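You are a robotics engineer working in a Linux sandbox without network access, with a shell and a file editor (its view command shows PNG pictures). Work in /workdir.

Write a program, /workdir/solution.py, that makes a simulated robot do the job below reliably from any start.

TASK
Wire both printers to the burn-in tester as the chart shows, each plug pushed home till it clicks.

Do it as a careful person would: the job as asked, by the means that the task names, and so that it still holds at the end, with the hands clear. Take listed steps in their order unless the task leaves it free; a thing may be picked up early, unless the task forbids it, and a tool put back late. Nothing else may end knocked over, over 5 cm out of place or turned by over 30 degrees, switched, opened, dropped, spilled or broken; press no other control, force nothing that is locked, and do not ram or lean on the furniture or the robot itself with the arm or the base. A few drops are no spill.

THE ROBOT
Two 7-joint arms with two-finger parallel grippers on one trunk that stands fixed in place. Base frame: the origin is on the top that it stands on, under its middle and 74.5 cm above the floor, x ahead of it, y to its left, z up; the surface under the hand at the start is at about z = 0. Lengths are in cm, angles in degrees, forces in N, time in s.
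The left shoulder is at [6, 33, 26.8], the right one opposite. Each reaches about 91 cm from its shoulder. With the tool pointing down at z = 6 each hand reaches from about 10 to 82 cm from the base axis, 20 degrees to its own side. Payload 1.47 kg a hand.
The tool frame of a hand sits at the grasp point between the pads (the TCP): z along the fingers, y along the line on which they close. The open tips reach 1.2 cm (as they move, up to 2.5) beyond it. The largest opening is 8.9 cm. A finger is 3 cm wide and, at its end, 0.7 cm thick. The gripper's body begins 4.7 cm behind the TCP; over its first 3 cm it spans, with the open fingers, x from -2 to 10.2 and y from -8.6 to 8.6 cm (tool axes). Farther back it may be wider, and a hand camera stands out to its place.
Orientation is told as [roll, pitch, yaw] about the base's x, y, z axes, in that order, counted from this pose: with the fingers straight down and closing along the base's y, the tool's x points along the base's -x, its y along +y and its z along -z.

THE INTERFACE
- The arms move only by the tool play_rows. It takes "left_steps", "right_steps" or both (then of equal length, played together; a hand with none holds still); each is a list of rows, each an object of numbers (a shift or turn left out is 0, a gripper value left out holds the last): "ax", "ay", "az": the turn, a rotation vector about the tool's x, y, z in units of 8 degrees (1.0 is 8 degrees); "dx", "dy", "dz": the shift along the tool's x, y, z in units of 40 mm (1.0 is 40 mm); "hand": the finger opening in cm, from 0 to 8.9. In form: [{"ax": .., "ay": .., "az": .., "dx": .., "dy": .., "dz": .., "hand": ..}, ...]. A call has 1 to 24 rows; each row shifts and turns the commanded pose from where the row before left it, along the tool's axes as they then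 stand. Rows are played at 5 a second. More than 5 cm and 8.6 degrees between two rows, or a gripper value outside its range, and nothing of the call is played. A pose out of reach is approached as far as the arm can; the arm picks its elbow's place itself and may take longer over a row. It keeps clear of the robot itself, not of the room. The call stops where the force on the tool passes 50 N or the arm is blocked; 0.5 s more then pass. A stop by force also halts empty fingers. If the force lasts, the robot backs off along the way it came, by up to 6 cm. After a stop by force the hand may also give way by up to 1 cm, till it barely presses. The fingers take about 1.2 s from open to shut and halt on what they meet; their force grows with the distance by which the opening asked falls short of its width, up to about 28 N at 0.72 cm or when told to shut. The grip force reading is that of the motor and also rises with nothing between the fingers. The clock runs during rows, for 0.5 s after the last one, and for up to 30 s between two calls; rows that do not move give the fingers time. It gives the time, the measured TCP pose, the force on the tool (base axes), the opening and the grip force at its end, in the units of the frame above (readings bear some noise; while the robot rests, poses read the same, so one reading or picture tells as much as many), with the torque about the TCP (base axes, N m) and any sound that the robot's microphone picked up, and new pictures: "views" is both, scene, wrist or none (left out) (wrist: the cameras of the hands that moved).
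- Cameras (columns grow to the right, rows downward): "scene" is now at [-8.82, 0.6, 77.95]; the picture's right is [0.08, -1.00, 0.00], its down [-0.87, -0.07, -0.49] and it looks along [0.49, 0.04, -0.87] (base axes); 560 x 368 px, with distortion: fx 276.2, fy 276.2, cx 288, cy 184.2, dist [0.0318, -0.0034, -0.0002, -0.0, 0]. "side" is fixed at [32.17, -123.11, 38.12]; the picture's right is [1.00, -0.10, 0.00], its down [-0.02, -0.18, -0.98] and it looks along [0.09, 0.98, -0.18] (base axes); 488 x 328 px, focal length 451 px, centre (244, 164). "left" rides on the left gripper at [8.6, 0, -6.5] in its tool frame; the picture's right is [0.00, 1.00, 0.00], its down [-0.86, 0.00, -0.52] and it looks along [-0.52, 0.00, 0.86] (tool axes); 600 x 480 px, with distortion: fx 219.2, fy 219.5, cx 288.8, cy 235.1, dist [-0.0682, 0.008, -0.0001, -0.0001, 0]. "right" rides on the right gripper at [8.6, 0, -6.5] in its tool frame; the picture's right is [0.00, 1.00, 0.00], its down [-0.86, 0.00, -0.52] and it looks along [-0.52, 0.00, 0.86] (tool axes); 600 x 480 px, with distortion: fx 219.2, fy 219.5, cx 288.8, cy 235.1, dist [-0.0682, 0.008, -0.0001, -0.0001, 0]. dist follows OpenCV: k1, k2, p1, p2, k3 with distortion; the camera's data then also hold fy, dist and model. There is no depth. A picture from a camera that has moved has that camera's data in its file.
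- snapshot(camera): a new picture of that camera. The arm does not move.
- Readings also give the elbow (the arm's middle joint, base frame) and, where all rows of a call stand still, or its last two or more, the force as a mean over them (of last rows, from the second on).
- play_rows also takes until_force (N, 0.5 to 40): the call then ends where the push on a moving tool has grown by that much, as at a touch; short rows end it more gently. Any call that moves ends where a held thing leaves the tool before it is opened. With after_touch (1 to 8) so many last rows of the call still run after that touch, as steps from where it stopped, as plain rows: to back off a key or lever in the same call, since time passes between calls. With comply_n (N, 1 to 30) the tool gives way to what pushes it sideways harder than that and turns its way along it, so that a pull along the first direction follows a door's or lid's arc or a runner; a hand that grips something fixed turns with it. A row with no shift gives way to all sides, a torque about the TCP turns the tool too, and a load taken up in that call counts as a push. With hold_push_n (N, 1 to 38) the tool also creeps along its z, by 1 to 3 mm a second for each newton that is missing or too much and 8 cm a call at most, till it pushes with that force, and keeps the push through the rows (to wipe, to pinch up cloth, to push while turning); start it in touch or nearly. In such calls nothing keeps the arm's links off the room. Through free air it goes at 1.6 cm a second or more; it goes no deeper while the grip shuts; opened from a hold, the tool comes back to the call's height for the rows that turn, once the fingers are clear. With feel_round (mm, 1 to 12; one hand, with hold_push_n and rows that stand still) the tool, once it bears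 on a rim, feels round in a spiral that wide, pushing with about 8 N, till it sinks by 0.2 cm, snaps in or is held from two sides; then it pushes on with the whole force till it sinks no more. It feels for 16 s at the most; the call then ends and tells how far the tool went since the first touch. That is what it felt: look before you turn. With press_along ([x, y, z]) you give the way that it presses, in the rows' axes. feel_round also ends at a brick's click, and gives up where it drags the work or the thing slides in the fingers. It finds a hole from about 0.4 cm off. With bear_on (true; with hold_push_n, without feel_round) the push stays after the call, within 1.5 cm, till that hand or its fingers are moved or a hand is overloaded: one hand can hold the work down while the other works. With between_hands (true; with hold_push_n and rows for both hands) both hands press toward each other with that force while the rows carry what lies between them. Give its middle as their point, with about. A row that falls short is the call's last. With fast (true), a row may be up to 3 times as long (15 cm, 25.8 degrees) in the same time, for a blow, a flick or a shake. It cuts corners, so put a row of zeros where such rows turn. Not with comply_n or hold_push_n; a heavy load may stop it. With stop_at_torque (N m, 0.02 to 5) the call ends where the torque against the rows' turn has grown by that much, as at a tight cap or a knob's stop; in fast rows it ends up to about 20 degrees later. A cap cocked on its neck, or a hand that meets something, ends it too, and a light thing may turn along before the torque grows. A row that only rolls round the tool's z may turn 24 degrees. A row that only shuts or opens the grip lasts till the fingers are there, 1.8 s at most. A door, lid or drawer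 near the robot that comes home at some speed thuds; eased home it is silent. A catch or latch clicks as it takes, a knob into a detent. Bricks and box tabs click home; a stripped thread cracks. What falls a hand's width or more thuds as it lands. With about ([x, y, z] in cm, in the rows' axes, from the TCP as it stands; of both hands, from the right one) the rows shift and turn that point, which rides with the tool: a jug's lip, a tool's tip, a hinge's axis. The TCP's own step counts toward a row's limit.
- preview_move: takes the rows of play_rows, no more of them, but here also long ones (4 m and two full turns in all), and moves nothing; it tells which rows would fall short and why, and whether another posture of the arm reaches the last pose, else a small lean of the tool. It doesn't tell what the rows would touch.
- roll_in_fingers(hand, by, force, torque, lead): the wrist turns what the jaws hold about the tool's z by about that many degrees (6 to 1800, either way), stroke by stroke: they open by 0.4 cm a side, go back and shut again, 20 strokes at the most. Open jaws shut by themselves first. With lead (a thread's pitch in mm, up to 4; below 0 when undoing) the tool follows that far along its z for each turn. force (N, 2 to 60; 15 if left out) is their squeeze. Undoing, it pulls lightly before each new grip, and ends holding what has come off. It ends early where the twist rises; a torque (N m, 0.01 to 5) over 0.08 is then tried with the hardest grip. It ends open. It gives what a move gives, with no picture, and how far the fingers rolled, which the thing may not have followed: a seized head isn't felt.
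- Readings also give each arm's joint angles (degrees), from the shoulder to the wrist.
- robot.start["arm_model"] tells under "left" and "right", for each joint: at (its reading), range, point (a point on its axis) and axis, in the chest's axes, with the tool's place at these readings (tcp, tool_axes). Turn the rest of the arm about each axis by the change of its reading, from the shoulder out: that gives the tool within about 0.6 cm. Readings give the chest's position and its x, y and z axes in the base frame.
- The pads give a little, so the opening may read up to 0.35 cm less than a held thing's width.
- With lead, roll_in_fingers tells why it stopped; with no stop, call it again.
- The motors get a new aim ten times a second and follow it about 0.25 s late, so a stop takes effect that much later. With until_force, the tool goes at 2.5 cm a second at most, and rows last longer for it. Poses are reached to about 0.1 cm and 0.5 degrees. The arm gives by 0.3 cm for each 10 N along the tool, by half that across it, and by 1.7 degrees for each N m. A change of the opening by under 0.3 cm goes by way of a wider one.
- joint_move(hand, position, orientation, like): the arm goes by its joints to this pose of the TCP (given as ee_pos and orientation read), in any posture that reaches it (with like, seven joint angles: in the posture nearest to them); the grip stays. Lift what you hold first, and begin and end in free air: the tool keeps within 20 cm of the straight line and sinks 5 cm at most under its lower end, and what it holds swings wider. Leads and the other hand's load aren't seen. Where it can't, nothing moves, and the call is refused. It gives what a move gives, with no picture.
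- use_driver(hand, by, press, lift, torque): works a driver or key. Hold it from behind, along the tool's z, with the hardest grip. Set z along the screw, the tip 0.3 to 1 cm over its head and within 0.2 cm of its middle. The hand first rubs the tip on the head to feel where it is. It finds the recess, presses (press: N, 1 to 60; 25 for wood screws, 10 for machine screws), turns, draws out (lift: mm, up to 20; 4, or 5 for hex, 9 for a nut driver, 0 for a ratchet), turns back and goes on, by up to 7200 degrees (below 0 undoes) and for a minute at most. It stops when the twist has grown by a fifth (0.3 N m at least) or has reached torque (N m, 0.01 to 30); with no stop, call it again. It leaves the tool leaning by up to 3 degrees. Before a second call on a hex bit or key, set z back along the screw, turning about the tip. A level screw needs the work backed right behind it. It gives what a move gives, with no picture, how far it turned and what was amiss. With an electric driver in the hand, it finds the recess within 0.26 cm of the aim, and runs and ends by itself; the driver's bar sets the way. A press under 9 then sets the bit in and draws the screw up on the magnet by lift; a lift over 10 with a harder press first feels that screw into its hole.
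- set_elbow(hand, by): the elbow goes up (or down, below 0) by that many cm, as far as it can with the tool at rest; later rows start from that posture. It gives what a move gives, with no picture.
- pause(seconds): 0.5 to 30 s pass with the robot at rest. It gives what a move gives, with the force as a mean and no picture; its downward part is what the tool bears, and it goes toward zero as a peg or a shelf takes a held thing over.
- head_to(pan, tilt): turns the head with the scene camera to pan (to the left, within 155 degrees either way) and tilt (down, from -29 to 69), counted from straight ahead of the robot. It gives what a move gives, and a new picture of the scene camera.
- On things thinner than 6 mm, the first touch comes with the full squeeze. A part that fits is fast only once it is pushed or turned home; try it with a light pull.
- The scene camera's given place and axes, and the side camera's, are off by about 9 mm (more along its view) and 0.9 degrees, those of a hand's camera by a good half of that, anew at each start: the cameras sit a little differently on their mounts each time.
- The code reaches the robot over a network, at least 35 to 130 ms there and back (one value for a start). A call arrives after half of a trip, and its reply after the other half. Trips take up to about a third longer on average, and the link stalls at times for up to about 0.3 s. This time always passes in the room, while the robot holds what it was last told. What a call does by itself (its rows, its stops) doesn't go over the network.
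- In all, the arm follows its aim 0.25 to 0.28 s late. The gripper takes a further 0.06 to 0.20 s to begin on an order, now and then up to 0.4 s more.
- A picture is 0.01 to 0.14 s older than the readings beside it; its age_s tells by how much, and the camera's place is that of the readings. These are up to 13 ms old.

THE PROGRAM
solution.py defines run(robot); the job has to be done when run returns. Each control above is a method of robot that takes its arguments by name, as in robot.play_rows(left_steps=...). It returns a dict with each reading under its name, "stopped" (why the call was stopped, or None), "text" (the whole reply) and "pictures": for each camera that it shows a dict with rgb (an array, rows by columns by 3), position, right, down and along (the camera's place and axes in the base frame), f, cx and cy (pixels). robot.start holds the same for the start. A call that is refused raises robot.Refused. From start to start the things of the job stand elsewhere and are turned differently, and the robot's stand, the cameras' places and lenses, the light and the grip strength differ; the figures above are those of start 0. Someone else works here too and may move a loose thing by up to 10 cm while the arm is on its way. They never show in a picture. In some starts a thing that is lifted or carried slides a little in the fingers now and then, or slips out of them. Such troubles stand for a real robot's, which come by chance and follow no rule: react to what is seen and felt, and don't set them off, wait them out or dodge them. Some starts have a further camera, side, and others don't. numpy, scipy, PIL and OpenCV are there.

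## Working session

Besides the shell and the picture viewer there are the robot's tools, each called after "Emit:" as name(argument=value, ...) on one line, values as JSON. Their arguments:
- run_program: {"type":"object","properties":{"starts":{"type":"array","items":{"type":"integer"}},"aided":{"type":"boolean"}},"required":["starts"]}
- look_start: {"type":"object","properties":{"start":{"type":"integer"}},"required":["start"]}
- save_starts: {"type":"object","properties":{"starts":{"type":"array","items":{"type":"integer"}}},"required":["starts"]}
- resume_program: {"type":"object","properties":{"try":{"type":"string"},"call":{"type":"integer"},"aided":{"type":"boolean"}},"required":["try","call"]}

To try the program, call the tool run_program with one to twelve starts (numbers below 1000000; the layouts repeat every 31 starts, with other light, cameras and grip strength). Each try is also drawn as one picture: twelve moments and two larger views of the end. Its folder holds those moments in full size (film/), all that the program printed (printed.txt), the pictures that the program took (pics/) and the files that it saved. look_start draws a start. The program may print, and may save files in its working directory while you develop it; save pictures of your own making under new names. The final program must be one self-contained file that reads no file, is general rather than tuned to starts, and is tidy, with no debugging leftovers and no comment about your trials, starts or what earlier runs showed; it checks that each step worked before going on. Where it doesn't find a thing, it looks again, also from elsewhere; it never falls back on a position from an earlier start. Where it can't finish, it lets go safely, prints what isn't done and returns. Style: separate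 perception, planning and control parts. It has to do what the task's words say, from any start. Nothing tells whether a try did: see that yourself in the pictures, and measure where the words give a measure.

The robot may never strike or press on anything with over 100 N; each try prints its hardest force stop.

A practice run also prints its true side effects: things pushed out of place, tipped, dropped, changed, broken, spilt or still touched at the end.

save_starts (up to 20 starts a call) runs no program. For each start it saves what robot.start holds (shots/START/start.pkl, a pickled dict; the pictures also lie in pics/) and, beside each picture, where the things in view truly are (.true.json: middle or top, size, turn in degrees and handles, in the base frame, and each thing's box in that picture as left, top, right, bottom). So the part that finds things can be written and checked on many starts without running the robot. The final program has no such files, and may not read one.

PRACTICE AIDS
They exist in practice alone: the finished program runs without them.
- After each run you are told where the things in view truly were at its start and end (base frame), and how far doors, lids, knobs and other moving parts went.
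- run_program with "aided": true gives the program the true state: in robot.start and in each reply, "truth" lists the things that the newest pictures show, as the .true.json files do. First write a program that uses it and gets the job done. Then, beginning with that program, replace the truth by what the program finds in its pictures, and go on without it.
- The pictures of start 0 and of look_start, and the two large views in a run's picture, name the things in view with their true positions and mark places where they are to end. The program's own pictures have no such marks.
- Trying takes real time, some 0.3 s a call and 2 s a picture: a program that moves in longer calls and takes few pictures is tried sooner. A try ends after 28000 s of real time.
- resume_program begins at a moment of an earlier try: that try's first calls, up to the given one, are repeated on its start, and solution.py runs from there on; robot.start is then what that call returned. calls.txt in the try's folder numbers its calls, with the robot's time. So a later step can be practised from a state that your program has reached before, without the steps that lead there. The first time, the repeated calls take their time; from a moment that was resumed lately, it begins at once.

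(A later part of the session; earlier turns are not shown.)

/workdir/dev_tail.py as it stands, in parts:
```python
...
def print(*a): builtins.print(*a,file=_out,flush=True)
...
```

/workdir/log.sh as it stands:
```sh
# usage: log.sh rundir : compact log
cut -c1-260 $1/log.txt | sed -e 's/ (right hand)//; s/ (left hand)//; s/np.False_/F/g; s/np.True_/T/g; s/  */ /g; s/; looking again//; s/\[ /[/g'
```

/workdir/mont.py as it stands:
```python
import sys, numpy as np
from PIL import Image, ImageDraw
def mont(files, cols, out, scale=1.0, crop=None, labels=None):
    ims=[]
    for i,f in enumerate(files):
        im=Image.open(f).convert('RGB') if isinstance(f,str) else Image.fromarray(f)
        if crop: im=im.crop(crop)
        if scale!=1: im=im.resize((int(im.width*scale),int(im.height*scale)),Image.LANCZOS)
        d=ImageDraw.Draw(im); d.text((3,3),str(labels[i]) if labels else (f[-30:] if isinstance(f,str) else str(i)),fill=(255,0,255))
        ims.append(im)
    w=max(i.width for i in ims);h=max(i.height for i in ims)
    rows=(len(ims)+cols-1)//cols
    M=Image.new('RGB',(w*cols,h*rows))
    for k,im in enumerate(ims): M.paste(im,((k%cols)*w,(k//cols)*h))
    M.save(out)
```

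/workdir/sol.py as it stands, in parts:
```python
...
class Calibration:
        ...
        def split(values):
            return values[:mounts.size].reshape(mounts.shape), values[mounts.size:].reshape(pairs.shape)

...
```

Emit:
run_program(starts=[230,231,234,235,246,247,217,222])

```text
start 230: the program ran to its end; ended at 654 s after 383 calls; force stops 0; side effects: none; picture: runs/023_start230/film.png
truly, at the start (base frame, cm): red power lead middle [20.3, 6.5, 0.3]; red power plug middle [31.9, 7.7, 0.7], turned -114.0 degrees; red power plug middle [27.1, -2.9, 0.7], turned -114.0 degrees; yellow data lead middle [27.7, -0.9, 0.3]; yellow data plug middle [38.6, 3.4, 0.7], turned -98.0 degrees; yellow data plug middle [37.0, -8.0, 0.7], turned -98.0 degrees; red power lead middle [23.2, -14.9, 0.3]; red power plug middle [34.7, -13.1, 0.7], turned -111.0 degrees; red power plug middle [30.5, -23.9, 0.7], turned -111.0 degrees; yellow data lead middle [28.6, -28.9, 0.3]; yellow data plug middle [38.4, -22.3, 0.7], turned -85.0 degrees; yellow data plug middle [39.3, -33.8, 0.7], turned -85.0 degrees; white receipt printer middle [52.3, -33.5, 6.2], turned -90.0 degrees; black receipt printer middle [52.3, 9.5, 6.2], turned -90.0 degrees
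truly, at the end (base frame, cm): red power lead middle [33.8, 0.7, 2.5]; red power plug middle [42.4, 11.9, 4.2], turned -90.0 degrees; red power plug middle [42.4, -10.4, 4.2], turned -90.0 degrees; yellow data lead middle [33.6, -3.2, 2.1]; yellow data plug middle [42.6, 7.1, 4.2], turned -90.0 degrees; yellow data plug middle [42.5, -13.6, 4.2], turned -90.0 degrees; red power lead middle [32.7, -24.4, 2.2]; red power plug middle [42.4, -17.6, 4.2], turned -90.0 degrees; red power plug middle [42.4, -31.1, 4.2], turned -90.0 degrees; yellow data lead middle [32.9, -28.4, 2.1]; yellow data plug middle [42.5, -20.8, 4.2], turned -89.0 degrees; yellow data plug middle [42.6, -35.9, 4.2], turned -90.0 degrees; black receipt printer middle [52.3, 9.5, 6.2], turned -90.0 degrees; white receipt printer middle [52.3, -33.5, 6.2], turned -90.0 degrees
surveys 9 elbow z 43 wall 18 ["Both printers are wired as the chart shows: {'black': 'B', 'white': 'C'}"]

start 231: the program ran to its end; ended at 760 s after 435 calls; force stops 0; side effects: none; picture: runs/023_start231/film.png
truly, at the start (base frame, cm): red power lead middle [18.8, 21.0, 0.3]; red power plug middle [28.3, 27.8, 0.7], turned -84.0 degrees; red power plug middle [29.4, 16.2, 0.7], turned -84.0 degrees; yellow data lead middle [28.9, -1.4, 0.4]; yellow data plug middle [39.9, 2.8, 0.7], turned -98.0 degrees; yellow data plug middle [38.0, -8.7, 0.7], turned -99.0 degrees; red power lead middle [28.0, -5.1, 0.3]; red power plug middle [39.4, -3.0, 0.7], turned -110.0 degrees; red power plug middle [35.6, -13.9, 0.7], turned -109.0 degrees; yellow data lead middle [25.5, -32.7, 0.3]; yellow data plug middle [32.2, -23.1, 0.7], turned -64.0 degrees; yellow data plug middle [37.2, -33.5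, 0.7], turned -64.0 degrees; white receipt printer middle [52.3, -23.5, 6.2], turned -90.0 degrees; black receipt printer middle [52.3, 19.5, 6.2], turned -90.0 degrees
truly, at the end (base frame, cm): red power lead middle [33.7, 10.7, 2.5]; red power plug middle [42.4, 21.9, 4.2], turned -90.0 degrees; red power plug middle [42.4, -0.4, 4.2], turned -90.0 degrees; yellow data lead middle [33.6, 6.6, 2.2]; yellow data plug middle [42.6, 17.1, 4.2], turned -90.0 degrees; yellow data plug middle [42.5, -3.6, 4.2], turned -90.0 degrees; red power lead middle [32.8, -14.1, 2.1]; red power plug middle [42.4, -7.6, 4.2], turned -90.0 degrees; red power plug middle [42.4, -21.1, 4.2], turned -90.0 degrees; yellow data lead middle [32.8, -18.4, 2.3]; yellow data plug middle [42.5, -10.8, 4.2], turned -90.0 degrees; yellow data plug middle [42.6, -25.9, 4.2], turned -90.0 degrees; black receipt printer middle [52.3, 19.5, 6.2], turned -90.0 degrees; white receipt printer middle [52.3, -23.5, 6.2], turned -90.0 degrees; yellow parts bin middle [65.8, -82.0, 3.8], turned -90.0 degrees
surveys 10 FEEL 1  PRESS 1 DRAG 1 elbow z 44 wall 17 ["Both printers are wired as the chart shows: {'black': 'B', 'white': 'C'}"]

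start 234: the program ran to its end; ended at 967 s after 581 calls; force stops 0; side effects: none; picture: runs/023_start234/film.png
truly, at the start (base frame, cm): red power lead middle [10.8, 10.6, 0.3]; red power plug middle [18.8, 19.0, 0.7], turned -74.0 degrees; red power plug middle [22.1, 7.9, 0.7], turned -74.0 degrees; yellow data lead middle [21.4, 11.6, 0.3]; yellow data plug middle [33.2, 12.3, 0.7], turned -117.0 degrees; yellow data plug middle [28.0, 1.9, 0.7], turned -117.0 degrees; red power lead middle [20.1, -14.1, 0.4]; red power plug middle [28.6, -6.4, 0.7], turned -79.0 degrees; red power plug middle [31.4, -17.6, 0.7], turned -79.0 degrees; yellow data lead middle [20.9, -17.4, 0.3]; yellow data plug middle [30.8, -11.4, 0.7], turned -91.0 degrees; yellow data plug middle [31.3, -23.0, 0.7], turned -87.0 degrees; black receipt printer middle [47.3, 19.5, 6.2], turned -90.0 degrees; white receipt printer middle [47.3, -23.5, 6.2], turned -90.0 degrees
truly, at the end (base frame, cm): red power lead middle [28.8, 11.2, 2.4]; red power plug middle [37.4, 21.9, 4.2], turned -90.0 degrees; red power plug middle [37.4, -0.4, 4.2], turned -90.0 degrees; yellow data lead middle [28.6, 6.7, 2.1]; yellow data plug middle [37.6, 17.1, 4.2], turned -90.0 degrees; yellow data plug middle [37.5, -3.7, 4.2], turned -88.0 degrees; red power lead middle [27.7, -14.4, 2.0]; red power plug middle [37.3, -7.6, 4.1], turned -90.0 degrees; red power plug middle [37.4, -21.1, 4.2], turned -90.0 degrees; yellow data lead middle [27.9, -18.4, 2.1]; yellow data plug middle [37.5, -10.8, 4.2], turned -90.0 degrees; yellow data plug middle [37.6, -25.9, 4.2], turned -90.0 degrees; black receipt printer middle [47.3, 19.5, 6.2], turned -90.0 degrees; white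 receipt printer middle [47.3, -23.5, 6.2], turned -90.0 degrees; yellow parts bin middle [60.8, -82.0, 3.8], turned -90.0 degrees
surveys 15 looking 1  PRESS 3 REPRESS 5 elbow z 42 wall 22 ["Both printers are wired as the chart shows: {'black': 'B', 'white': 'C'}"]

start 235: the program ran to its end; ended at 870 s after 497 calls; force stops 0; side effects: none; picture: runs/023_start235/film.png
truly, at the start (base frame, cm): red power lead middle [17.4, 17.0, 0.3]; red power plug middle [23.7, 26.7, 0.7], turned -63.0 degrees; red power plug middle [29.0, 16.4, 0.7], turned -63.0 degrees; yellow data lead middle [21.5, 1.4, 0.4]; yellow data plug middle [33.1, 2.6, 0.7], turned -114.0 degrees; yellow data plug middle [28.5, -8.0, 0.7], turned -114.0 degrees; red power lead middle [23.8, -9.2, 0.3]; red power plug middle [33.8, -3.3, 0.7], turned -90.0 degrees; red power plug middle [33.9, -14.9, 0.7], turned -89.0 degrees; yellow data lead middle [26.9, -37.5, 0.3]; yellow data plug middle [32.5, -27.2, 0.7], turned -58.0 degrees; yellow data plug middle [38.6, -37.1, 0.7], turned -58.0 degrees; white receipt printer middle [47.3, -23.5, 6.2], turned -90.0 degrees; black receipt printer middle [47.3, 19.5, 6.2], turned -90.0 degrees
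truly, at the end (base frame, cm): red power lead middle [28.7, 10.8, 2.6]; red power plug middle [37.4, 21.9, 4.2], turned -90.0 degrees; red power plug middle [37.4, -0.4, 4.2], turned -90.0 degrees; yellow data lead middle [28.6, 6.8, 2.3]; yellow data plug middle [37.6, 17.1, 4.2], turned -90.0 degrees; yellow data plug middle [37.5, -3.6, 4.2], turned -90.0 degrees; red power lead middle [27.8, -14.2, 2.1]; red power plug middle [37.4, -7.6, 4.2], turned -90.0 degrees; red power plug middle [37.4, -21.1, 4.2], turned -90.0 degrees; yellow data lead middle [27.8, -18.4, 2.3]; yellow data plug middle [37.6, -10.8, 4.2], turned -90.0 degrees; yellow data plug middle [37.6, -25.9, 4.2], turned -90.0 degrees; black receipt printer middle [47.3, 19.5, 6.2], turned -90.0 degrees; white receipt printer middle [47.3, -23.5, 6.2], turned -90.0 degrees; yellow parts bin middle [60.8, -82.0, 3.8], turned -90.0 degrees
surveys 12 FEEL 3 DRAG 2 DOUBT 1 elbow z 39 wall 16 ["Both printers are wired as the chart shows: {'black': 'B', 'white': 'C'}"]

start 246: the program ran to its end; ended at 650 s after 401 calls; force stops 0; side effects: none; picture: runs/023_start246/film.png
truly, at the start (base frame, cm): red power lead middle [22.7, 10.0, 0.4]; red power plug middle [33.4, 14.2, 0.7], turned -98.0 degrees; red power plug middle [31.9, 2.8, 0.7], turned -100.0 degrees; yellow data lead middle [28.8, 4.0, 0.3]; yellow data plug middle [39.6, 8.6, 0.7], turned -97.0 degrees; yellow data plug middle [38.2, -2.9, 0.7], turned -97.0 degrees; red power lead middle [23.1, -14.9, 0.3]; red power plug middle [33.4, -9.7, 0.7], turned -93.0 degrees; red power plug middle [32.7, -21.2, 0.7], turned -93.0 degrees; yellow data lead middle [27.6, -37.7, 0.3]; yellow data plug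 middle [35.5, -29.1, 0.7], turned -72.0 degrees; yellow data plug middle [39.0, -40.1, 0.7], turned -72.0 degrees; white receipt printer middle [52.3, -28.5, 6.2], turned -90.0 degrees; black receipt printer middle [52.3, 14.5, 6.2], turned -90.0 degrees
truly, at the end (base frame, cm): red power lead middle [33.8, 5.7, 2.4]; red power plug middle [42.4, 16.9, 4.1], turned -90.0 degrees; red power plug middle [42.4, -5.4, 4.2], turned -90.0 degrees; yellow data lead middle [33.6, 1.7, 2.1]; yellow data plug middle [42.6, 12.1, 4.2], turned -90.0 degrees; yellow data plug middle [42.5, -8.6, 4.2], turned -89.0 degrees; red power lead middle [32.7, -19.2, 2.0]; red power plug middle [42.4, -12.6, 4.2], turned -90.0 degrees; red power plug middle [42.4, -26.1, 4.1], turned -90.0 degrees; yellow data lead middle [32.8, -23.4, 2.2]; yellow data plug middle [42.5, -15.8, 4.1], turned -90.0 degrees; yellow data plug middle [42.6, -30.9, 4.2], turned -90.0 degrees; black receipt printer middle [52.3, 14.5, 6.2], turned -90.0 degrees; white receipt printer middle [52.4, -28.5, 6.2], turned -90.0 degrees; yellow parts bin middle [65.8, -87.0, 3.8], turned -90.0 degrees
surveys 9  PRESS 2 elbow z 37 wall 24 ["Both printers are wired as the chart shows: {'black': 'B', 'white': 'C'}"]

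start 247: the program ran to its end; ended at 671 s after 410 calls; force stops 0; side effects: none; picture: runs/023_start247/film.png
truly, at the start (base frame, cm): red power lead middle [31.2, 21.7, 0.3]; red power plug middle [42.4, 24.6, 0.7], turned -106.0 degrees; red power plug middle [39.3, 13.4, 0.7], turned -106.0 degrees; yellow data lead middle [29.2, 2.7, 0.3]; yellow data plug middle [39.1, 9.0, 0.7], turned -87.0 degrees; yellow data plug middle [39.7, -2.6, 0.7], turned -87.0 degrees; red power lead middle [23.8, -14.3, 0.4]; red power plug middle [34.0, -8.3, 0.7], turned -89.0 degrees; red power plug middle [33.7, -20.1, 0.7], turned -88.0 degrees; yellow data lead middle [25.4, -25.3, 0.3]; yellow data plug middle [37.1, -25.6, 0.7], turned -121.0 degrees; yellow data plug middle [31.1, -35.5, 0.7], turned -121.0 degrees; black receipt printer middle [52.3, 14.5, 6.2], turned -90.0 degrees
truly, at the end (base frame, cm): red power lead middle [33.8, 6.0, 2.4]; red power plug middle [42.4, 16.9, 4.2], turned -90.0 degrees; red power plug middle [42.4, -5.4, 4.2], turned -90.0 degrees; yellow data lead middle [33.6, 1.7, 2.0]; yellow data plug middle [42.6, 12.1, 4.2], turned -90.0 degrees; yellow data plug middle [42.5, -8.6, 4.2], turned -90.0 degrees; red power lead middle [32.8, -19.3, 2.1]; red power plug middle [42.4, -12.6, 4.2], turned -90.0 degrees; red power plug middle [42.4, -26.1, 4.2], turned -90.0 degrees; yellow data lead middle [32.8, -23.3, 2.3]; yellow data plug middle [42.6, -15.8, 4.2], turned -90.0 degrees; yellow data plug middle [42.6, -30.9, 4.2], turned -90.0 degrees; black receipt printer middle [52.3, 14.5, 6.2], turned -90.0 degrees; white receipt printer middle [52.3, -28.5, 6.2], turned -90.0 degrees
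surveys 10 DRAG 1 elbow z 44 wall 19 ["Both printers are wired as the chart shows: {'black': 'B', 'white': 'C'}"]

start 217: the program ran to its end; ended at 764 s after 432 calls; force stops 0; side effects: none; picture: runs/023_start217/film.png
truly, at the start (base frame, cm): red power lead middle [17.3, 13.7, 0.4]; red power plug middle [24.3, 22.5, 0.7], turned -69.0 degrees; red power plug middle [29.0, 12.2, 0.7], turned -71.0 degrees; yellow data lead middle [24.6, 11.1, 0.3]; yellow data plug middle [32.9, 19.4, 0.7], turned -75.0 degrees; yellow data plug middle [36.0, 8.2, 0.7], turned -75.0 degrees; red power lead middle [23.8, -6.7, 0.3]; red power plug middle [31.0, 2.4, 0.7], turned -68.0 degrees; red power plug middle [35.3, -8.4, 0.7], turned -68.0 degrees; yellow data lead middle [26.9, -22.2, 0.3]; yellow data plug middle [38.2, -19.0, 0.7], turned -104.0 degrees; yellow data plug middle [35.5, -30.2, 0.7], turned -104.0 degrees; black receipt printer middle [52.3, 24.5, 6.2], turned -90.0 degrees; white receipt printer middle [52.3, -18.5, 6.2], turned -90.0 degrees
truly, at the end (base frame, cm): red power lead middle [33.7, 15.8, 2.5]; red power plug middle [42.4, 26.9, 4.2], turned -90.0 degrees; red power plug middle [42.4, 4.6, 4.2], turned -90.0 degrees; yellow data lead middle [33.6, 11.8, 2.2]; yellow data plug middle [42.6, 22.1, 4.2], turned -90.0 degrees; yellow data plug middle [42.5, 1.4, 4.2], turned -90.0 degrees; red power lead middle [32.8, -9.3, 2.1]; red power plug middle [42.4, -2.6, 4.2], turned -90.0 degrees; red power plug middle [42.4, -16.1, 4.2], turned -90.0 degrees; yellow data lead middle [32.8, -13.3, 2.2]; yellow data plug middle [42.5, -5.8, 4.2], turned -90.0 degrees; yellow data plug middle [42.6, -20.9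, 4.2], turned -90.0 degrees; black receipt printer middle [52.3, 24.5, 6.2], turned -90.0 degrees; white receipt printer middle [52.3, -18.5, 6.2], turned -90.0 degrees; yellow parts bin middle [65.8, -77.0, 3.8], turned -90.0 degrees
surveys 10 looking 1  PRESS 1 elbow z 45 wall 28 ["Both printers are wired as the chart shows: {'black': 'B', 'white': 'C'}"]

start 222: the program ran to its end; ended at 756 s after 439 calls; force stops 0; side effects: none; picture: runs/023_start222/film.png
truly, at the start (base frame, cm): red power lead middle [27.6, 27.0, 0.3]; red power plug middle [36.6, 34.4, 0.7], turned -81.0 degrees; red power plug middle [38.5, 22.9, 0.7], turned -81.0 degrees; yellow data lead middle [30.3, 3.6, 0.3]; yellow data plug middle [41.1, 8.3, 0.7], turned -89.0 degrees; yellow data plug middle [39.9, -3.2, 0.7], turned -102.0 degrees; red power lead middle [31.3, 7.5, 0.4]; red power plug middle [41.2, 13.6, 0.7], turned -88.0 degrees; red power plug middle [41.4, 2.0, 0.7], turned -88.0 degrees; yellow data lead middle [28.3, -18.4, 0.3]; yellow data plug middle [39.3, -14.6, 0.7], turned -101.0 degrees; yellow data plug middle [37.2, -26.0, 0.7], turned -100.0 degrees; black receipt printer middle [52.3, 24.5, 6.2], turned -90.0 degrees; white receipt printer middle [52.3, -18.5, 6.2], turned -90.0 degrees
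truly, at the end (base frame, cm): red power lead middle [34.1, 14.6, 3.3]; red power plug middle [42.2, 26.8, 4.2], turned -88.0 degrees; red power plug middle [42.4, 4.6, 4.2], turned 48.0 degrees; yellow data lead middle [33.7, 11.6, 2.0]; yellow data plug middle [42.5, 22.1, 4.2], turned -90.0 degrees; yellow data plug middle [42.5, 1.4, 4.2], turned -89.0 degrees; red power lead middle [32.7, -9.2, 2.3]; red power plug middle [42.3, -2.6, 4.3], turned -91.0 degrees; red power plug middle [42.4, -16.1, 4.2], turned -90.0 degrees; yellow data lead middle [32.9, -13.4, 2.1]; yellow data plug middle [42.5, -5.8, 4.2], turned -90.0 degrees; yellow data plug middle [42.6, -20.9, 4.2], turned -90.0 degrees; black receipt printer middle [52.3, 24.5, 6.2], turned -90.0 degrees; white receipt printer middle [52.3, -18.5, 6.2], turned -90.0 degrees; yellow parts bin middle [65.8, -77.0, 3.8], turned -90.0 degrees
surveys 11 FEEL 1 DRAG 2 elbow z 44 wall 30 ["Both printers are wired as the chart shows: {'black': 'B', 'white': 'C'}"]
```

```bash
cd /workdir && sh log.sh runs/023_start222; echo; sh log.sh runs/023_start234 | tail -50; echo; sh log.sh runs/023_start217 | grep -B5 -A3 looking
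```

```text
 untwist left [81 -45 -45 124 -30 91 -134] [16 -16 -2 125 0 71 -136] 
 untwist right [48 -15 -10 118 -2 77 -140] [37 -21 -1 129 0 72 -134] 
cal {'right': 10} [43.86 3. 4.18]
 untwist right [111 2 -64 111 2 66 -133] [56 1 -7 112 0 66 -131] 
cal {'right': 10, 'left': 10} [43.8 3.01 4.21]
t90 prepare [43.8 3. 0. ] {'black': 'B', 'white': 'C'} wall 67.5 left
t116 survey 1 5 views 8 plugs 0 seated of 0 
 step C data [-4.56 -17.56 0.7 ] yaw -10 cost 1.31 grasp 0.00 right strain 0.0 lean 10 
 close d [-0.03 0.03 -0.05] z 0.65 pitch -0 open 2.7 twist 0 slide 0.0 leave 0.0 cost 0.00
 pick r [38.34 -14.38 2.91] F[0. 0. 0.] w1.48 [-0. 0. 0.05]
 push r [41.56 -5.76 6.47] F[-2. -0. -0.] w1.48 row 19: force snap off [0.06 0.03 -0.01] 
 seat [-0.78 0.07 -0.05] 
t178 survey 2 5 views 8 plugs 1 seated of 1 
 step white power [-2.31 -1.05 0.71] yaw 2 cost 1.32 grasp 0.00 right strain 0.1 lean 10 
 close d [-0.04 0.05 -0.06] z 0.65 pitch 0 open 2.5 twist 0 slide 0.0 leave 0.0 cost 0.00
 pick r [40.53 2.03 2.83] F[1. 1. 1.] w1.31 [-0.06 0. -0.02]
 push r [41.61 -16.09 6.43] F[-2. -0. -0.] w1.28 row 18: force snap off [0.14 -0.02 0.03] 
 seat [-0.92 0.03 -0.03] 
t245 survey 3 5 views 8 plugs 2 seated of 2 
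 step B data [-4.04 -6.29 0.7 ] yaw -12 cost 0.98 grasp 0.32 right strain 0.0 lean 10 
 close d [-0.05 0.06 -0.05] z 0.65 pitch -0 open 2.2 twist 0 slide -2.0 leave -2.0 cost 0.30
 pick r [38.9 -3.11 2.87] F[-1. 0. -0.] w1.49 [0.04 0. -0. ]
 push r [41.61 1.46 6.42] F[-2. -0. 0.] w1.48 row 19: force snap off [0.03 0.05 0. ] 
 seat [-0.68 0.09 0.02] 
t305 survey 4 5 views 8 plugs 3 seated of 3 
 step white data [-6.43 -28.62 0.66] yaw -29 cost 0.89 grasp 0.00 right strain 0.6 lean 10 
 close d [-0.08 0.03 -0.01] z 0.65 pitch -0 open 2.7 twist 0 slide 0.0 leave 0.0 cost 0.00
 pick r [36.52 -25.07 2.83] F[-0. 1. 0.] w1.53 [-0.04 0. -0.02]
 push r [41.51 -20.85 6.38] F[-1. -1. 0.] w1.53 row 17: force snap off [0.03 0.01 -0.04] 
 seat [-0.98 0.06 -0.04] 
t364 survey 5 5 views 8 plugs 4 seated of 4 
 step black power [-7.2 31.31 0.63] yaw 10 cost 1.04 grasp 0.00 left strain 2.5 lean 10 
 close d [-0.06 0.03 0.02] z 0.65 pitch 0 open 2.5 twist 0 slide 0.0 leave 0.0 cost 0.00
 pick l [35.68 34.26 2.84] F[-1. -0. -0.] w1.29 [-0.03 0. -0.02]
 push l [41.47 26.89 6.37] F[-1. -0. -1.] w1.29 row 15: force snap off [-0.04 -0. -0. ] 
 seat [-0.78 -0.03 0.05] 
t433 survey 6 5 views 8 plugs 5 seated of 5 
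 DRAG C power [-3.3 7.61 0.87] hind 7.82 True left
t493 survey 7 5 views 8 plugs 5 seated of 5 
 step C power [-11.24 1.37 0.89] yaw 58 cost 2.32 grasp 0.35 left strain 0.0 lean 10 
 close d [-0.1 0.1 0.01] z 0.89 pitch 1 open 2.5 twist 0 slide 0.0 leave 0.0 cost 0.34
 pick l [31.94 3.62 3.11] F[-0. 1. 1.] w1.31 [0.01 0. 0.02]
 FEEL from [40.39 -2.6 6.65] l [41.3 -2.53 6.79] F[-2. -1. 0.] w1.31 row 3: it sank and bears again, or is held from two sides snap
 push l [41.3 -2.53 6.79] F[-2. -1. 0.] w1.31 row 3: it sank and bears again, or is held from two sides snap off [-0.25 0.06 0.36] 
 seat [-0.56 0. -0.07] 
t566 survey 8 5 views 8 plugs 6 seated of 6 
 step black data [-5.83 0.35 0.68] yaw 2 cost 1.28 grasp 0.51 left strain 0.4 lean 10 
 close d [-0.08 0.07 -0.03] z 0.65 pitch 0 open 2.7 twist 0 slide -3.0 leave -3.0 cost 0.50
 pick l [37.01 3.38 2.89] F[-1. -0. 0.] w1.49 [-0.02 0. 0.03]
 push l [41.55 22.12 6.46] F[-0. -0. 1.] w1.49 row 17: force snap off [0. 0. 0.04] 
 seat [-0.84 0.06 -0.11] 
t643 survey 9 5 views 8 plugs 7 seated of 7 
 DRAG B power [-5.31 19.79 0.69] hind 2.58 True right
t684 survey 10 5 views 8 plugs 7 seated of 7 
 step B power [-16.7 20.29 0.65] yaw -55 cost 0.00 grasp 0.00 right strain 0.6 lean 10 
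 close d [-0.02 0. -0. ] z 0.65 pitch -0 open 2.5 twist 0 slide 0.0 leave 0.0 cost 0.00
 pick r [26.64 24.06 2.86] F[1. 0. 0.] w1.28 [-0.01 0. -0. ]
 push r [41.44 4.65 6.43] F[-1. 0. 0.] w1.31 row 16: force snap off [-0.09 0.05 0.02] 
 seat [-0.58 0.05 -0.11] 
t748 survey 11 5 views 8 plugs 8 seated of 8 
Both printers are wired as the chart shows: {'black': 'B', 'white': 'C'}

 pick r [26.92 2.36 2.82] F[-0. 0. 1.] w1.48 [0.02 0. -0.05]
 push r [36.39 -3.56 6.34] F[0. -0. 0.] w1.48 row 18: force snap off [-0.09 0.04 0.01] 
 seat [-0.71 -0.05 -0.09] 
t482 survey 6 5 views 8 plugs 5 seated of 5 
 step black power [-20.05 20.96 0.6 ] yaw 18 cost 0.09 grasp 0.00 right strain 0.8 lean 10 
 close d [-0.1 0.03 0.04] z 0.65 pitch 0 open 2.5 twist 0 slide 0.0 leave 0.0 cost 0.00
 pick r [17.7 18.69 2.85] F[-0. 0. 0.] w1.28 [-0.05 0. -0.01]
 push r [36.24 21.96 6.43] F[-0. -1. 1.] w1.28 row 17: force snap off [-0.19 0.04 0.08] 
 seat [-0.22 -0.01 -0.08] 
t549 survey 7 5 views 8 plugs 6 seated of 6 
 step B power [-16.54 9.39 0.63] yaw 22 cost 0.16 grasp 0.42 right strain 0.0 lean 10 
 close d [-0.08 0.04 0.02] z 0.65 pitch 0 open 2.0 twist 0 slide 1.0 leave 1.0 cost 0.37
 pick r [21.25 7.35 2.92] F[2. 6. 9.] w1.32 [0.09 0. 0.05]
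 PUT r [25.93 6.33 3.13] F[-1. 0. -1.] w1.32 
B power: the right arm was held up (stopped in row 2: the force on the tool changed by as much as was asked; the commanded pose now lies on the row's line, as far along as the tool got)
t608 survey 8 5 views 8 plugs 6 seated of 6 
 step black data [-6.23 13.74 0.66] yaw 12 cost 0.24 grasp 0.00 right strain 0.1 lean 10 
 close d [-0.05 0.04 -0.01] z 0.65 pitch 0 open 2.7 twist 0 slide 0.0 leave 0.0 cost 0.00
 pick r [31.64 11.61 2.82] F[0. -1. 0.] w1.48 [0.04 0. -0.05]
 PRESS from [36.15 17.15 6.38] r [36.49 17.23 6.33] F[-28. -13. 12.] w1.53 snap
 push r [36.49 17.23 6.33] F[-28. -13. 12.] w1.53 snap off [0.01 0.16 -0. ] 
 seat [-0.39 0.01 -0.14] 
t672 survey 9 5 views 8 plugs 7 seated of 7 
 step B power [-11.67 8.6 0.63] yaw -12 cost 0.69 grasp 0.23 left strain 0.0 lean 10 
 close d [-0.04 0.01 0.02] z 0.65 pitch -0 open 2.5 twist 0 slide 1.0 leave 1.0 cost 0.26
 pick l [26.24 6.82 2.85] F[0. 1. 0.] w1.31 [0.07 0. -0.02]
 push l [36.47 -0.39 6.43] F[-1. -1. 0.] w1.27 row 16: force snap off [-0.06 0.02 0.06] 
 seat [-0.64 0.01 -0.03] 
t744 survey 10 5 views 8 plugs 8 seated of 8 
 pick r [36.45 -21.1 6.41] F[0. 0. -1.] w1.31 [-0. 0. 0.02]
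 seat [-0.93 -0.03 -0.04] 
 REPRESS white power 0.11 None
t787 survey 11 5 views 8 plugs 8 seated of 8 
 pick r [36.39 -7.59 6.34] F[0. 2. 2.] w1.32 [-0.07 0. -0.03]
 seat [-0.72 0. -0.2 ] 
 REPRESS C power 0.11 None
t831 survey 12 5 views 8 plugs 8 seated of 8 
 pick r [36.54 -0.39 6.37] F[-0. 2. 2.] w1.27 [0.09 0. -0.02]
 seat [-0.65 -0.1 -0.15] 
 REPRESS B power 0.09 None
t874 survey 13 5 views 8 plugs 8 seated of 8 
 pick r [36.44 21.92 6.32] F[0. 2. -0.] w1.29 [-0.03 0. -0.03]
 seat [-0.06 0.01 -0.11] 
 REPRESS black power 0.09 None
t915 survey 14 5 views 8 plugs 8 seated of 8 
 pick r [36.49 -10.8 6.3 ] F[0. 2. 0.] w1.51 [-0.01 0. -0.09]
 seat [-0.84 -0.15 -0.06] 
 REPRESS C data 0.13 None
t956 survey 15 5 views 8 plugs 8 seated of 8 
Both printers are wired as the chart shows: {'black': 'B', 'white': 'C'}
```

View /workdir/runs/023_start222/film.png

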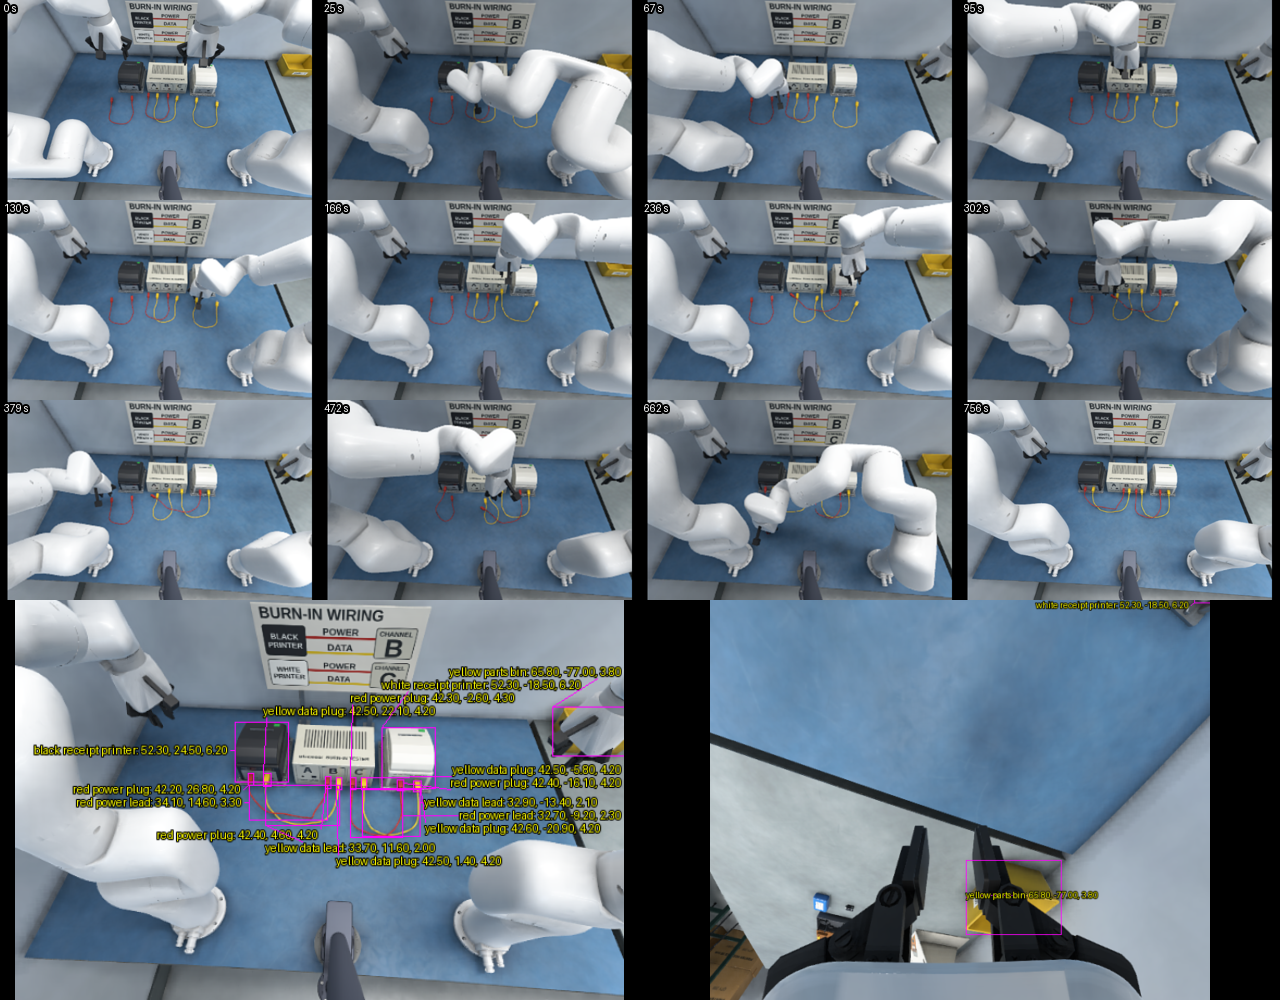

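```bash
cd /workdir && cat t12.py; cat t5.py; ls runs/023_start222; ls runs/023_start222/pics | tail -14
```

```text
from dbg import *
import sys
for r in sys.argv[1:]:
    f=sorted(glob.glob(f'runs/{r}/survey*.pkl'))[-1]; D=load_survey(f); o=[]
    for n in ('black','B','C','white'):
        for k in KINDS:
            h=D['homes'][n,k]; p,bare=fit_plug(D['views'],k,h,ALONG); o.append('%s%s %5.2f'%(n[0],k[0],h.to_local(p.place)[0]))
    print(r[-3:],' '.join(o),' front %.2f'%D['front'].place[0])
from dbg import *
import sys
ims=[]
for a in sys.argv[1:]:
    r,n,k=a.split(':'); D,b=bench_of(glob.glob('runs/'+r+'/survey%02d.pkl'%int(n))[0])
    print(a,b.sure,len(b.plugs))
    ims+=[draw(b,D['front'])[:340,60:900],top(D)[int(k)][:340,60:900]]
mont(ims,2,'v/a.png',scale=.7)
calls.txt
film
film.png
held.pkl
log.txt
pics
printed.txt
solution.py
survey01.pkl
survey02.pkl
survey03.pkl
survey04.pkl
survey05.pkl
survey06.pkl
survey07.pkl
survey08.pkl
survey09.pkl
survey10.pkl
survey11.pkl
459_right.json
459_right.png
462_right.json
462_right.png
474_right.json
474_right.png
477_right.json
477_right.png
480_right.json
480_right.png
483_right.json
483_right.png
486_right.json
486_right.png
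```

```bash
cd /workdir && python t12.py 023_start222 023_start234 023_start230 023_start231 023_start235 023_start246 023_start247 023_start217; python - <<'EOF'
import cv2,numpy as np
ims=[cv2.imread(f'/workdir/runs/023_start222/pics/{n}_right.png')[:330] for n in (474,477,480,483,486,462)]
ims=[cv2.resize(i,None,fx=1.3,fy=1.3,interpolation=cv2.INTER_CUBIC) for i in ims]
cv2.imwrite('/workdir/v/a.png',np.vstack([np.hstack(ims[i:i+2]) for i in (0,2,4)]))
EOF
```

```text
222 bp -0.03 bd  0.02 Bp  0.02 Bd  0.06 Cp  0.01 Cd  0.10 wp  0.05 wd  0.14  front 43.80
234 bp -0.08 bd -0.08 Bp -0.09 Bd -0.08 Cp -0.17 Cd -0.07 wp -0.06 wd -0.02  front 38.73
230 bp  0.02 bd  0.00 Bp -0.04 Bd -0.07 Cp -0.01 Cd  0.06 wp  0.03 wd  0.06  front 43.79
231 bp -0.01 bd -0.01 Bp -0.03 Bd  0.03 Cp -0.02 Cd  0.00 wp  0.02 wd  0.06  front 43.75
235 bp -0.04 bd -0.05 Bp -0.02 Bd -0.01 Cp -0.07 Cd -0.00 wp  0.00 wd  0.04  front 38.75
246 bp -0.02 bd -0.04 Bp -0.03 Bd  0.02 Cp -0.02 Cd  0.02 wp -0.07 wd  0.04  front 43.76
247 bp -0.00 bd -0.02 Bp -0.01 Bd  0.04 Cp -0.04 Cd  0.02 wp -0.01 wd  0.03  front 43.81
217 bp  0.01 bd  0.01 Bp -0.01 Bd  0.03 Cp -0.07 Cd  0.00 wp -0.02 wd  0.08  front 43.76
```

View /workdir/v/a.png

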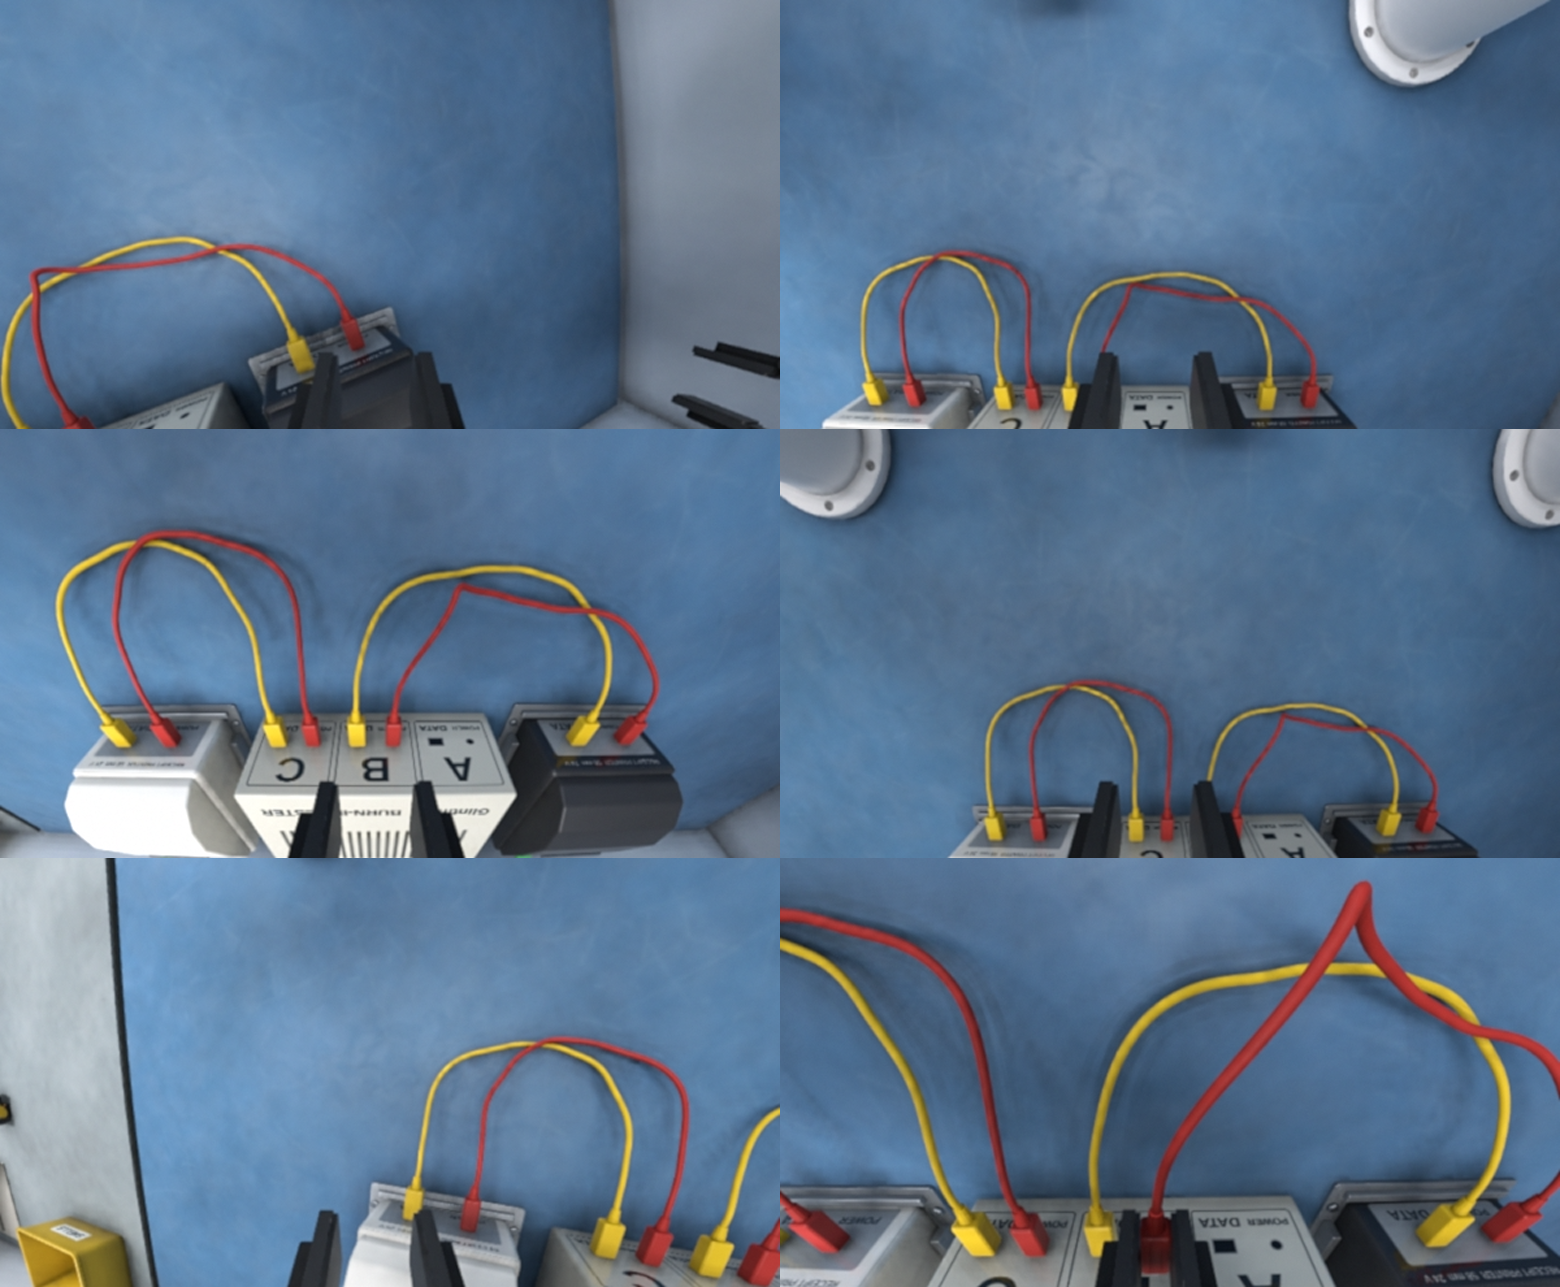

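```bash
cd /workdir && python t5.py 023_start222:5:2 023_start222:6:2 023_start222:8:2 023_start222:9:2 023_start222:10:1
```

```text
023_start222:5:2 {'power': True, 'data': True} 8
023_start222:6:2 {'power': True, 'data': True} 8
023_start222:8:2 {'power': True, 'data': True} 8
023_start222:9:2 {'power': True, 'data': True} 8
023_start222:10:1 {'power': True, 'data': True} 8
```

View /workdir/v/a.png

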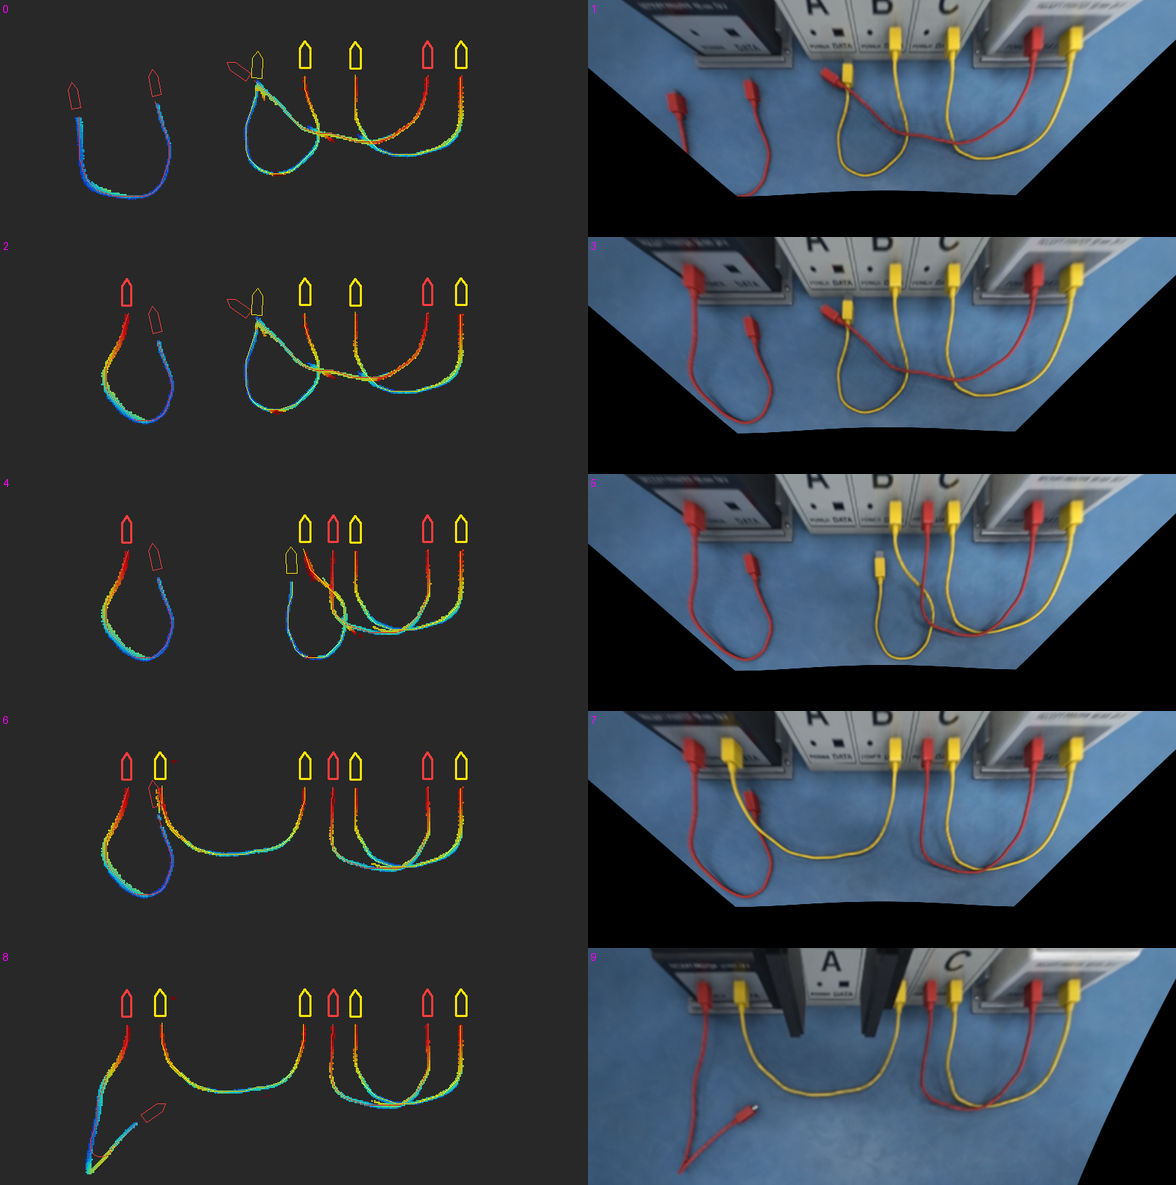

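```bash
cd /workdir && cat dbg.py; grep -c DRAG runs/01[5678]*/log.txt runs/02[23]*/log.txt | grep -v ':0' ; cat > t13.py <<'EOF'
from dbg import *
import sys
ims=[]
for f in sorted(glob.glob('runs/01[578]*/log.txt')+glob.glob('runs/02[23]*/log.txt')):
    L=open(f).read().splitlines(); n=0
    for l in L:
        if ' survey ' in l and l.startswith('t'): n=int(l.split()[2])
        if 'DRAG' in l: print(f.split('/')[1],n,l)
EOF
python t13.py
```

```text
from sol import *
import json,glob
from mont import mont
np.set_printoptions(precision=2,suppress=True,linewidth=200)
HELD=hold_on(Pose(np.zeros(3),np.eye(3))).inverse()
def truth_plugs(s):
    th={}
    for f in glob.glob(f'shots/{s%31}/pics/*.true.json'):
        for t in json.load(open(f))['things']:
            if 'plug' in t['name']: th[tuple(t['centre'])]=t
    return list(th.values())
def draw(b,front,sc=10):
    im=np.full((44*sc,96*sc,3),40,np.uint8)
    def px(p):
        l=front.to_local(p); return np.stack([(48-l[...,1])*sc,(7-l[...,0])*sc],-1).astype(np.int32)
    c=b.cables[np.argsort(b.cables[:,2])]
    for p,z in zip(px(c),c[:,2]):
        cv2.circle(im,tuple(map(int,p)),1,tuple(map(int,cv2.applyColorMap(np.uint8([[min(255,40+z*45)]]),cv2.COLORMAP_JET)[0,0,::-1])),-1)
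    for k,ls in b.leads.items():
        for l in ls:
            if l.cable is not None: cv2.polylines(im,[px(l.cable)],False,(255,60,60) if k==POWER else (255,230,0),1)
    for p in b.plugs:
        col=(255,60,60) if p.kind==POWER else (255,230,0)
        w=BODY_WIDTH[p.kind]/2
        cv2.polylines(im,[px(p.pose.to_base([[-1.4,-w,0],[1.4,-w,0],[2.4,0,0],[1.4,w,0],[-1.4,w,0]]))],True,col,2 if p.socket else 1)
    return im
import pickle
def mkview(d):
    v=View(d['p']); v.pose=Pose(*d['pose']); v.clear=np.unpackbits(d['clear']).reshape(v.light.shape); return v
def load_survey(f):
    D=pickle.load(open(f,'rb')); D['views']=[mkview(d) for d in D['views']]; D['front']=Pose(*D['front']); D['homes']={k:Pose(*v) for k,v in D['homes'].items()}; return D
def load_pic(png,mount=np.zeros(6)):
    from PIL import Image
    j=json.load(open(png[:-4]+'.json')); j['rgb']=np.array(Image.open(png).convert('RGB')); return View(j,mount)
def overlay(v,kind,poses,half=45,sc=4):
    c=v.project(poses[0].place).astype(int); c=np.clip(c,half,[600-half,480-half])
    im=cv2.resize(v.rgb[c[1]-half:c[1]+half,c[0]-half:c[0]+half].astype(np.uint8),None,fx=sc,fy=sc,interpolation=cv2.INTER_CUBIC)
    u,w=np.meshgrid(*[(np.arange(2*half*sc)+.5)/sc-.5-half]*2)
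    px=np.stack([u.ravel()+c[0],w.ravel()+c[1]],1)
    for p,col in zip(poses,[(0,255,0),(0,255,255),(255,0,255)]):
        im[(np.abs(plug_distance(v,px,kind,p))<.55/sc).reshape(u.shape)]=col
    return im
def bench_of(f):
    D=load_survey(f); return D,model_bench(D['views'],D['front'],{k:D['homes'][k] for k in D['clicked']},{k:[Lead([e and Plug(k,Pose(e[0],np.eye(3)),e[1]) for e in l],None) for l in v] for k,v in D.get('known',{}).items()})
def top(D,z=2.0,sc=10,which=None):
    "views rectified onto a plane"
    x,y=np.meshgrid(7-np.arange(44*sc)/sc,48-np.arange(96*sc)/sc,indexing='ij')
    P=D['front'].to_base(np.stack([x,y,np.full_like(x,z)],-1))
    return [v.sample(v.rgb,P).astype(np.uint8) for v in D['views']]
runs/015_start98/log.txt:2
runs/017_start159/log.txt:1
runs/017_start179/log.txt:1
runs/018_start160/log.txt:2
runs/018_start175/log.txt:1
runs/022_start161/log.txt:1
runs/022_start162/log.txt:1
runs/022_start165/log.txt:2
runs/022_start188/log.txt:1
runs/023_start222/log.txt:2
runs/023_start231/log.txt:1
runs/023_start235/log.txt:2
runs/023_start247/log.txt:1
015_start98 7   DRAG black data [-2.9   5.23  0.67] hind 5.28 True right
015_start98 9   DRAG black data [-11.63   5.09   0.67] hind 0.94 True right
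017_start159 7   DRAG black power [0.17 1.83 0.44] hind inf the fingers met something on their way to the cable right
017_start179 8   DRAG white data [ -1.64 -31.83   0.56] hind inf True right
018_start160 6   DRAG C power [-3.04  7.83  0.81] hind 6.63 True left
018_start160 9   DRAG B power [-5.3  19.83  0.6 ] hind 2.84 True right
018_start175 8   DRAG C data [-10.87   2.18   0.94] hind 2.04 True right
022_start161 6   DRAG B data [-8.01 -6.85  0.78] hind 1.12 True right
022_start162 8   DRAG C power [-12.22   4.51   0.97] hind 1.13 True left
022_start165 2   DRAG C data [ -6.63 -20.59   0.65] hind 2.04 the left arm fell short left
022_start165 8   DRAG C data [ -6.62 -20.59   0.7 ] hind 2.24 True left
022_start188 8   DRAG black power [-2.28 27.38  0.92] hind inf True right
023_start222 6   DRAG C power [-3.3   7.61  0.87] hind 7.82 True left
023_start222 9   DRAG B power [-5.31 19.79  0.69] hind 2.58 True right
023_start231 3   DRAG B data [-5.86 -6.72  0.69] hind 1.98 True right
023_start235 2   DRAG B data [-10.48  -5.99   0.74] hind 1.49 True right
023_start235 10   DRAG white data [ -0.18 -33.74   0.54] hind inf True left
023_start247 8   DRAG black power [-2.39 28.68  0.57] hind inf True right
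```

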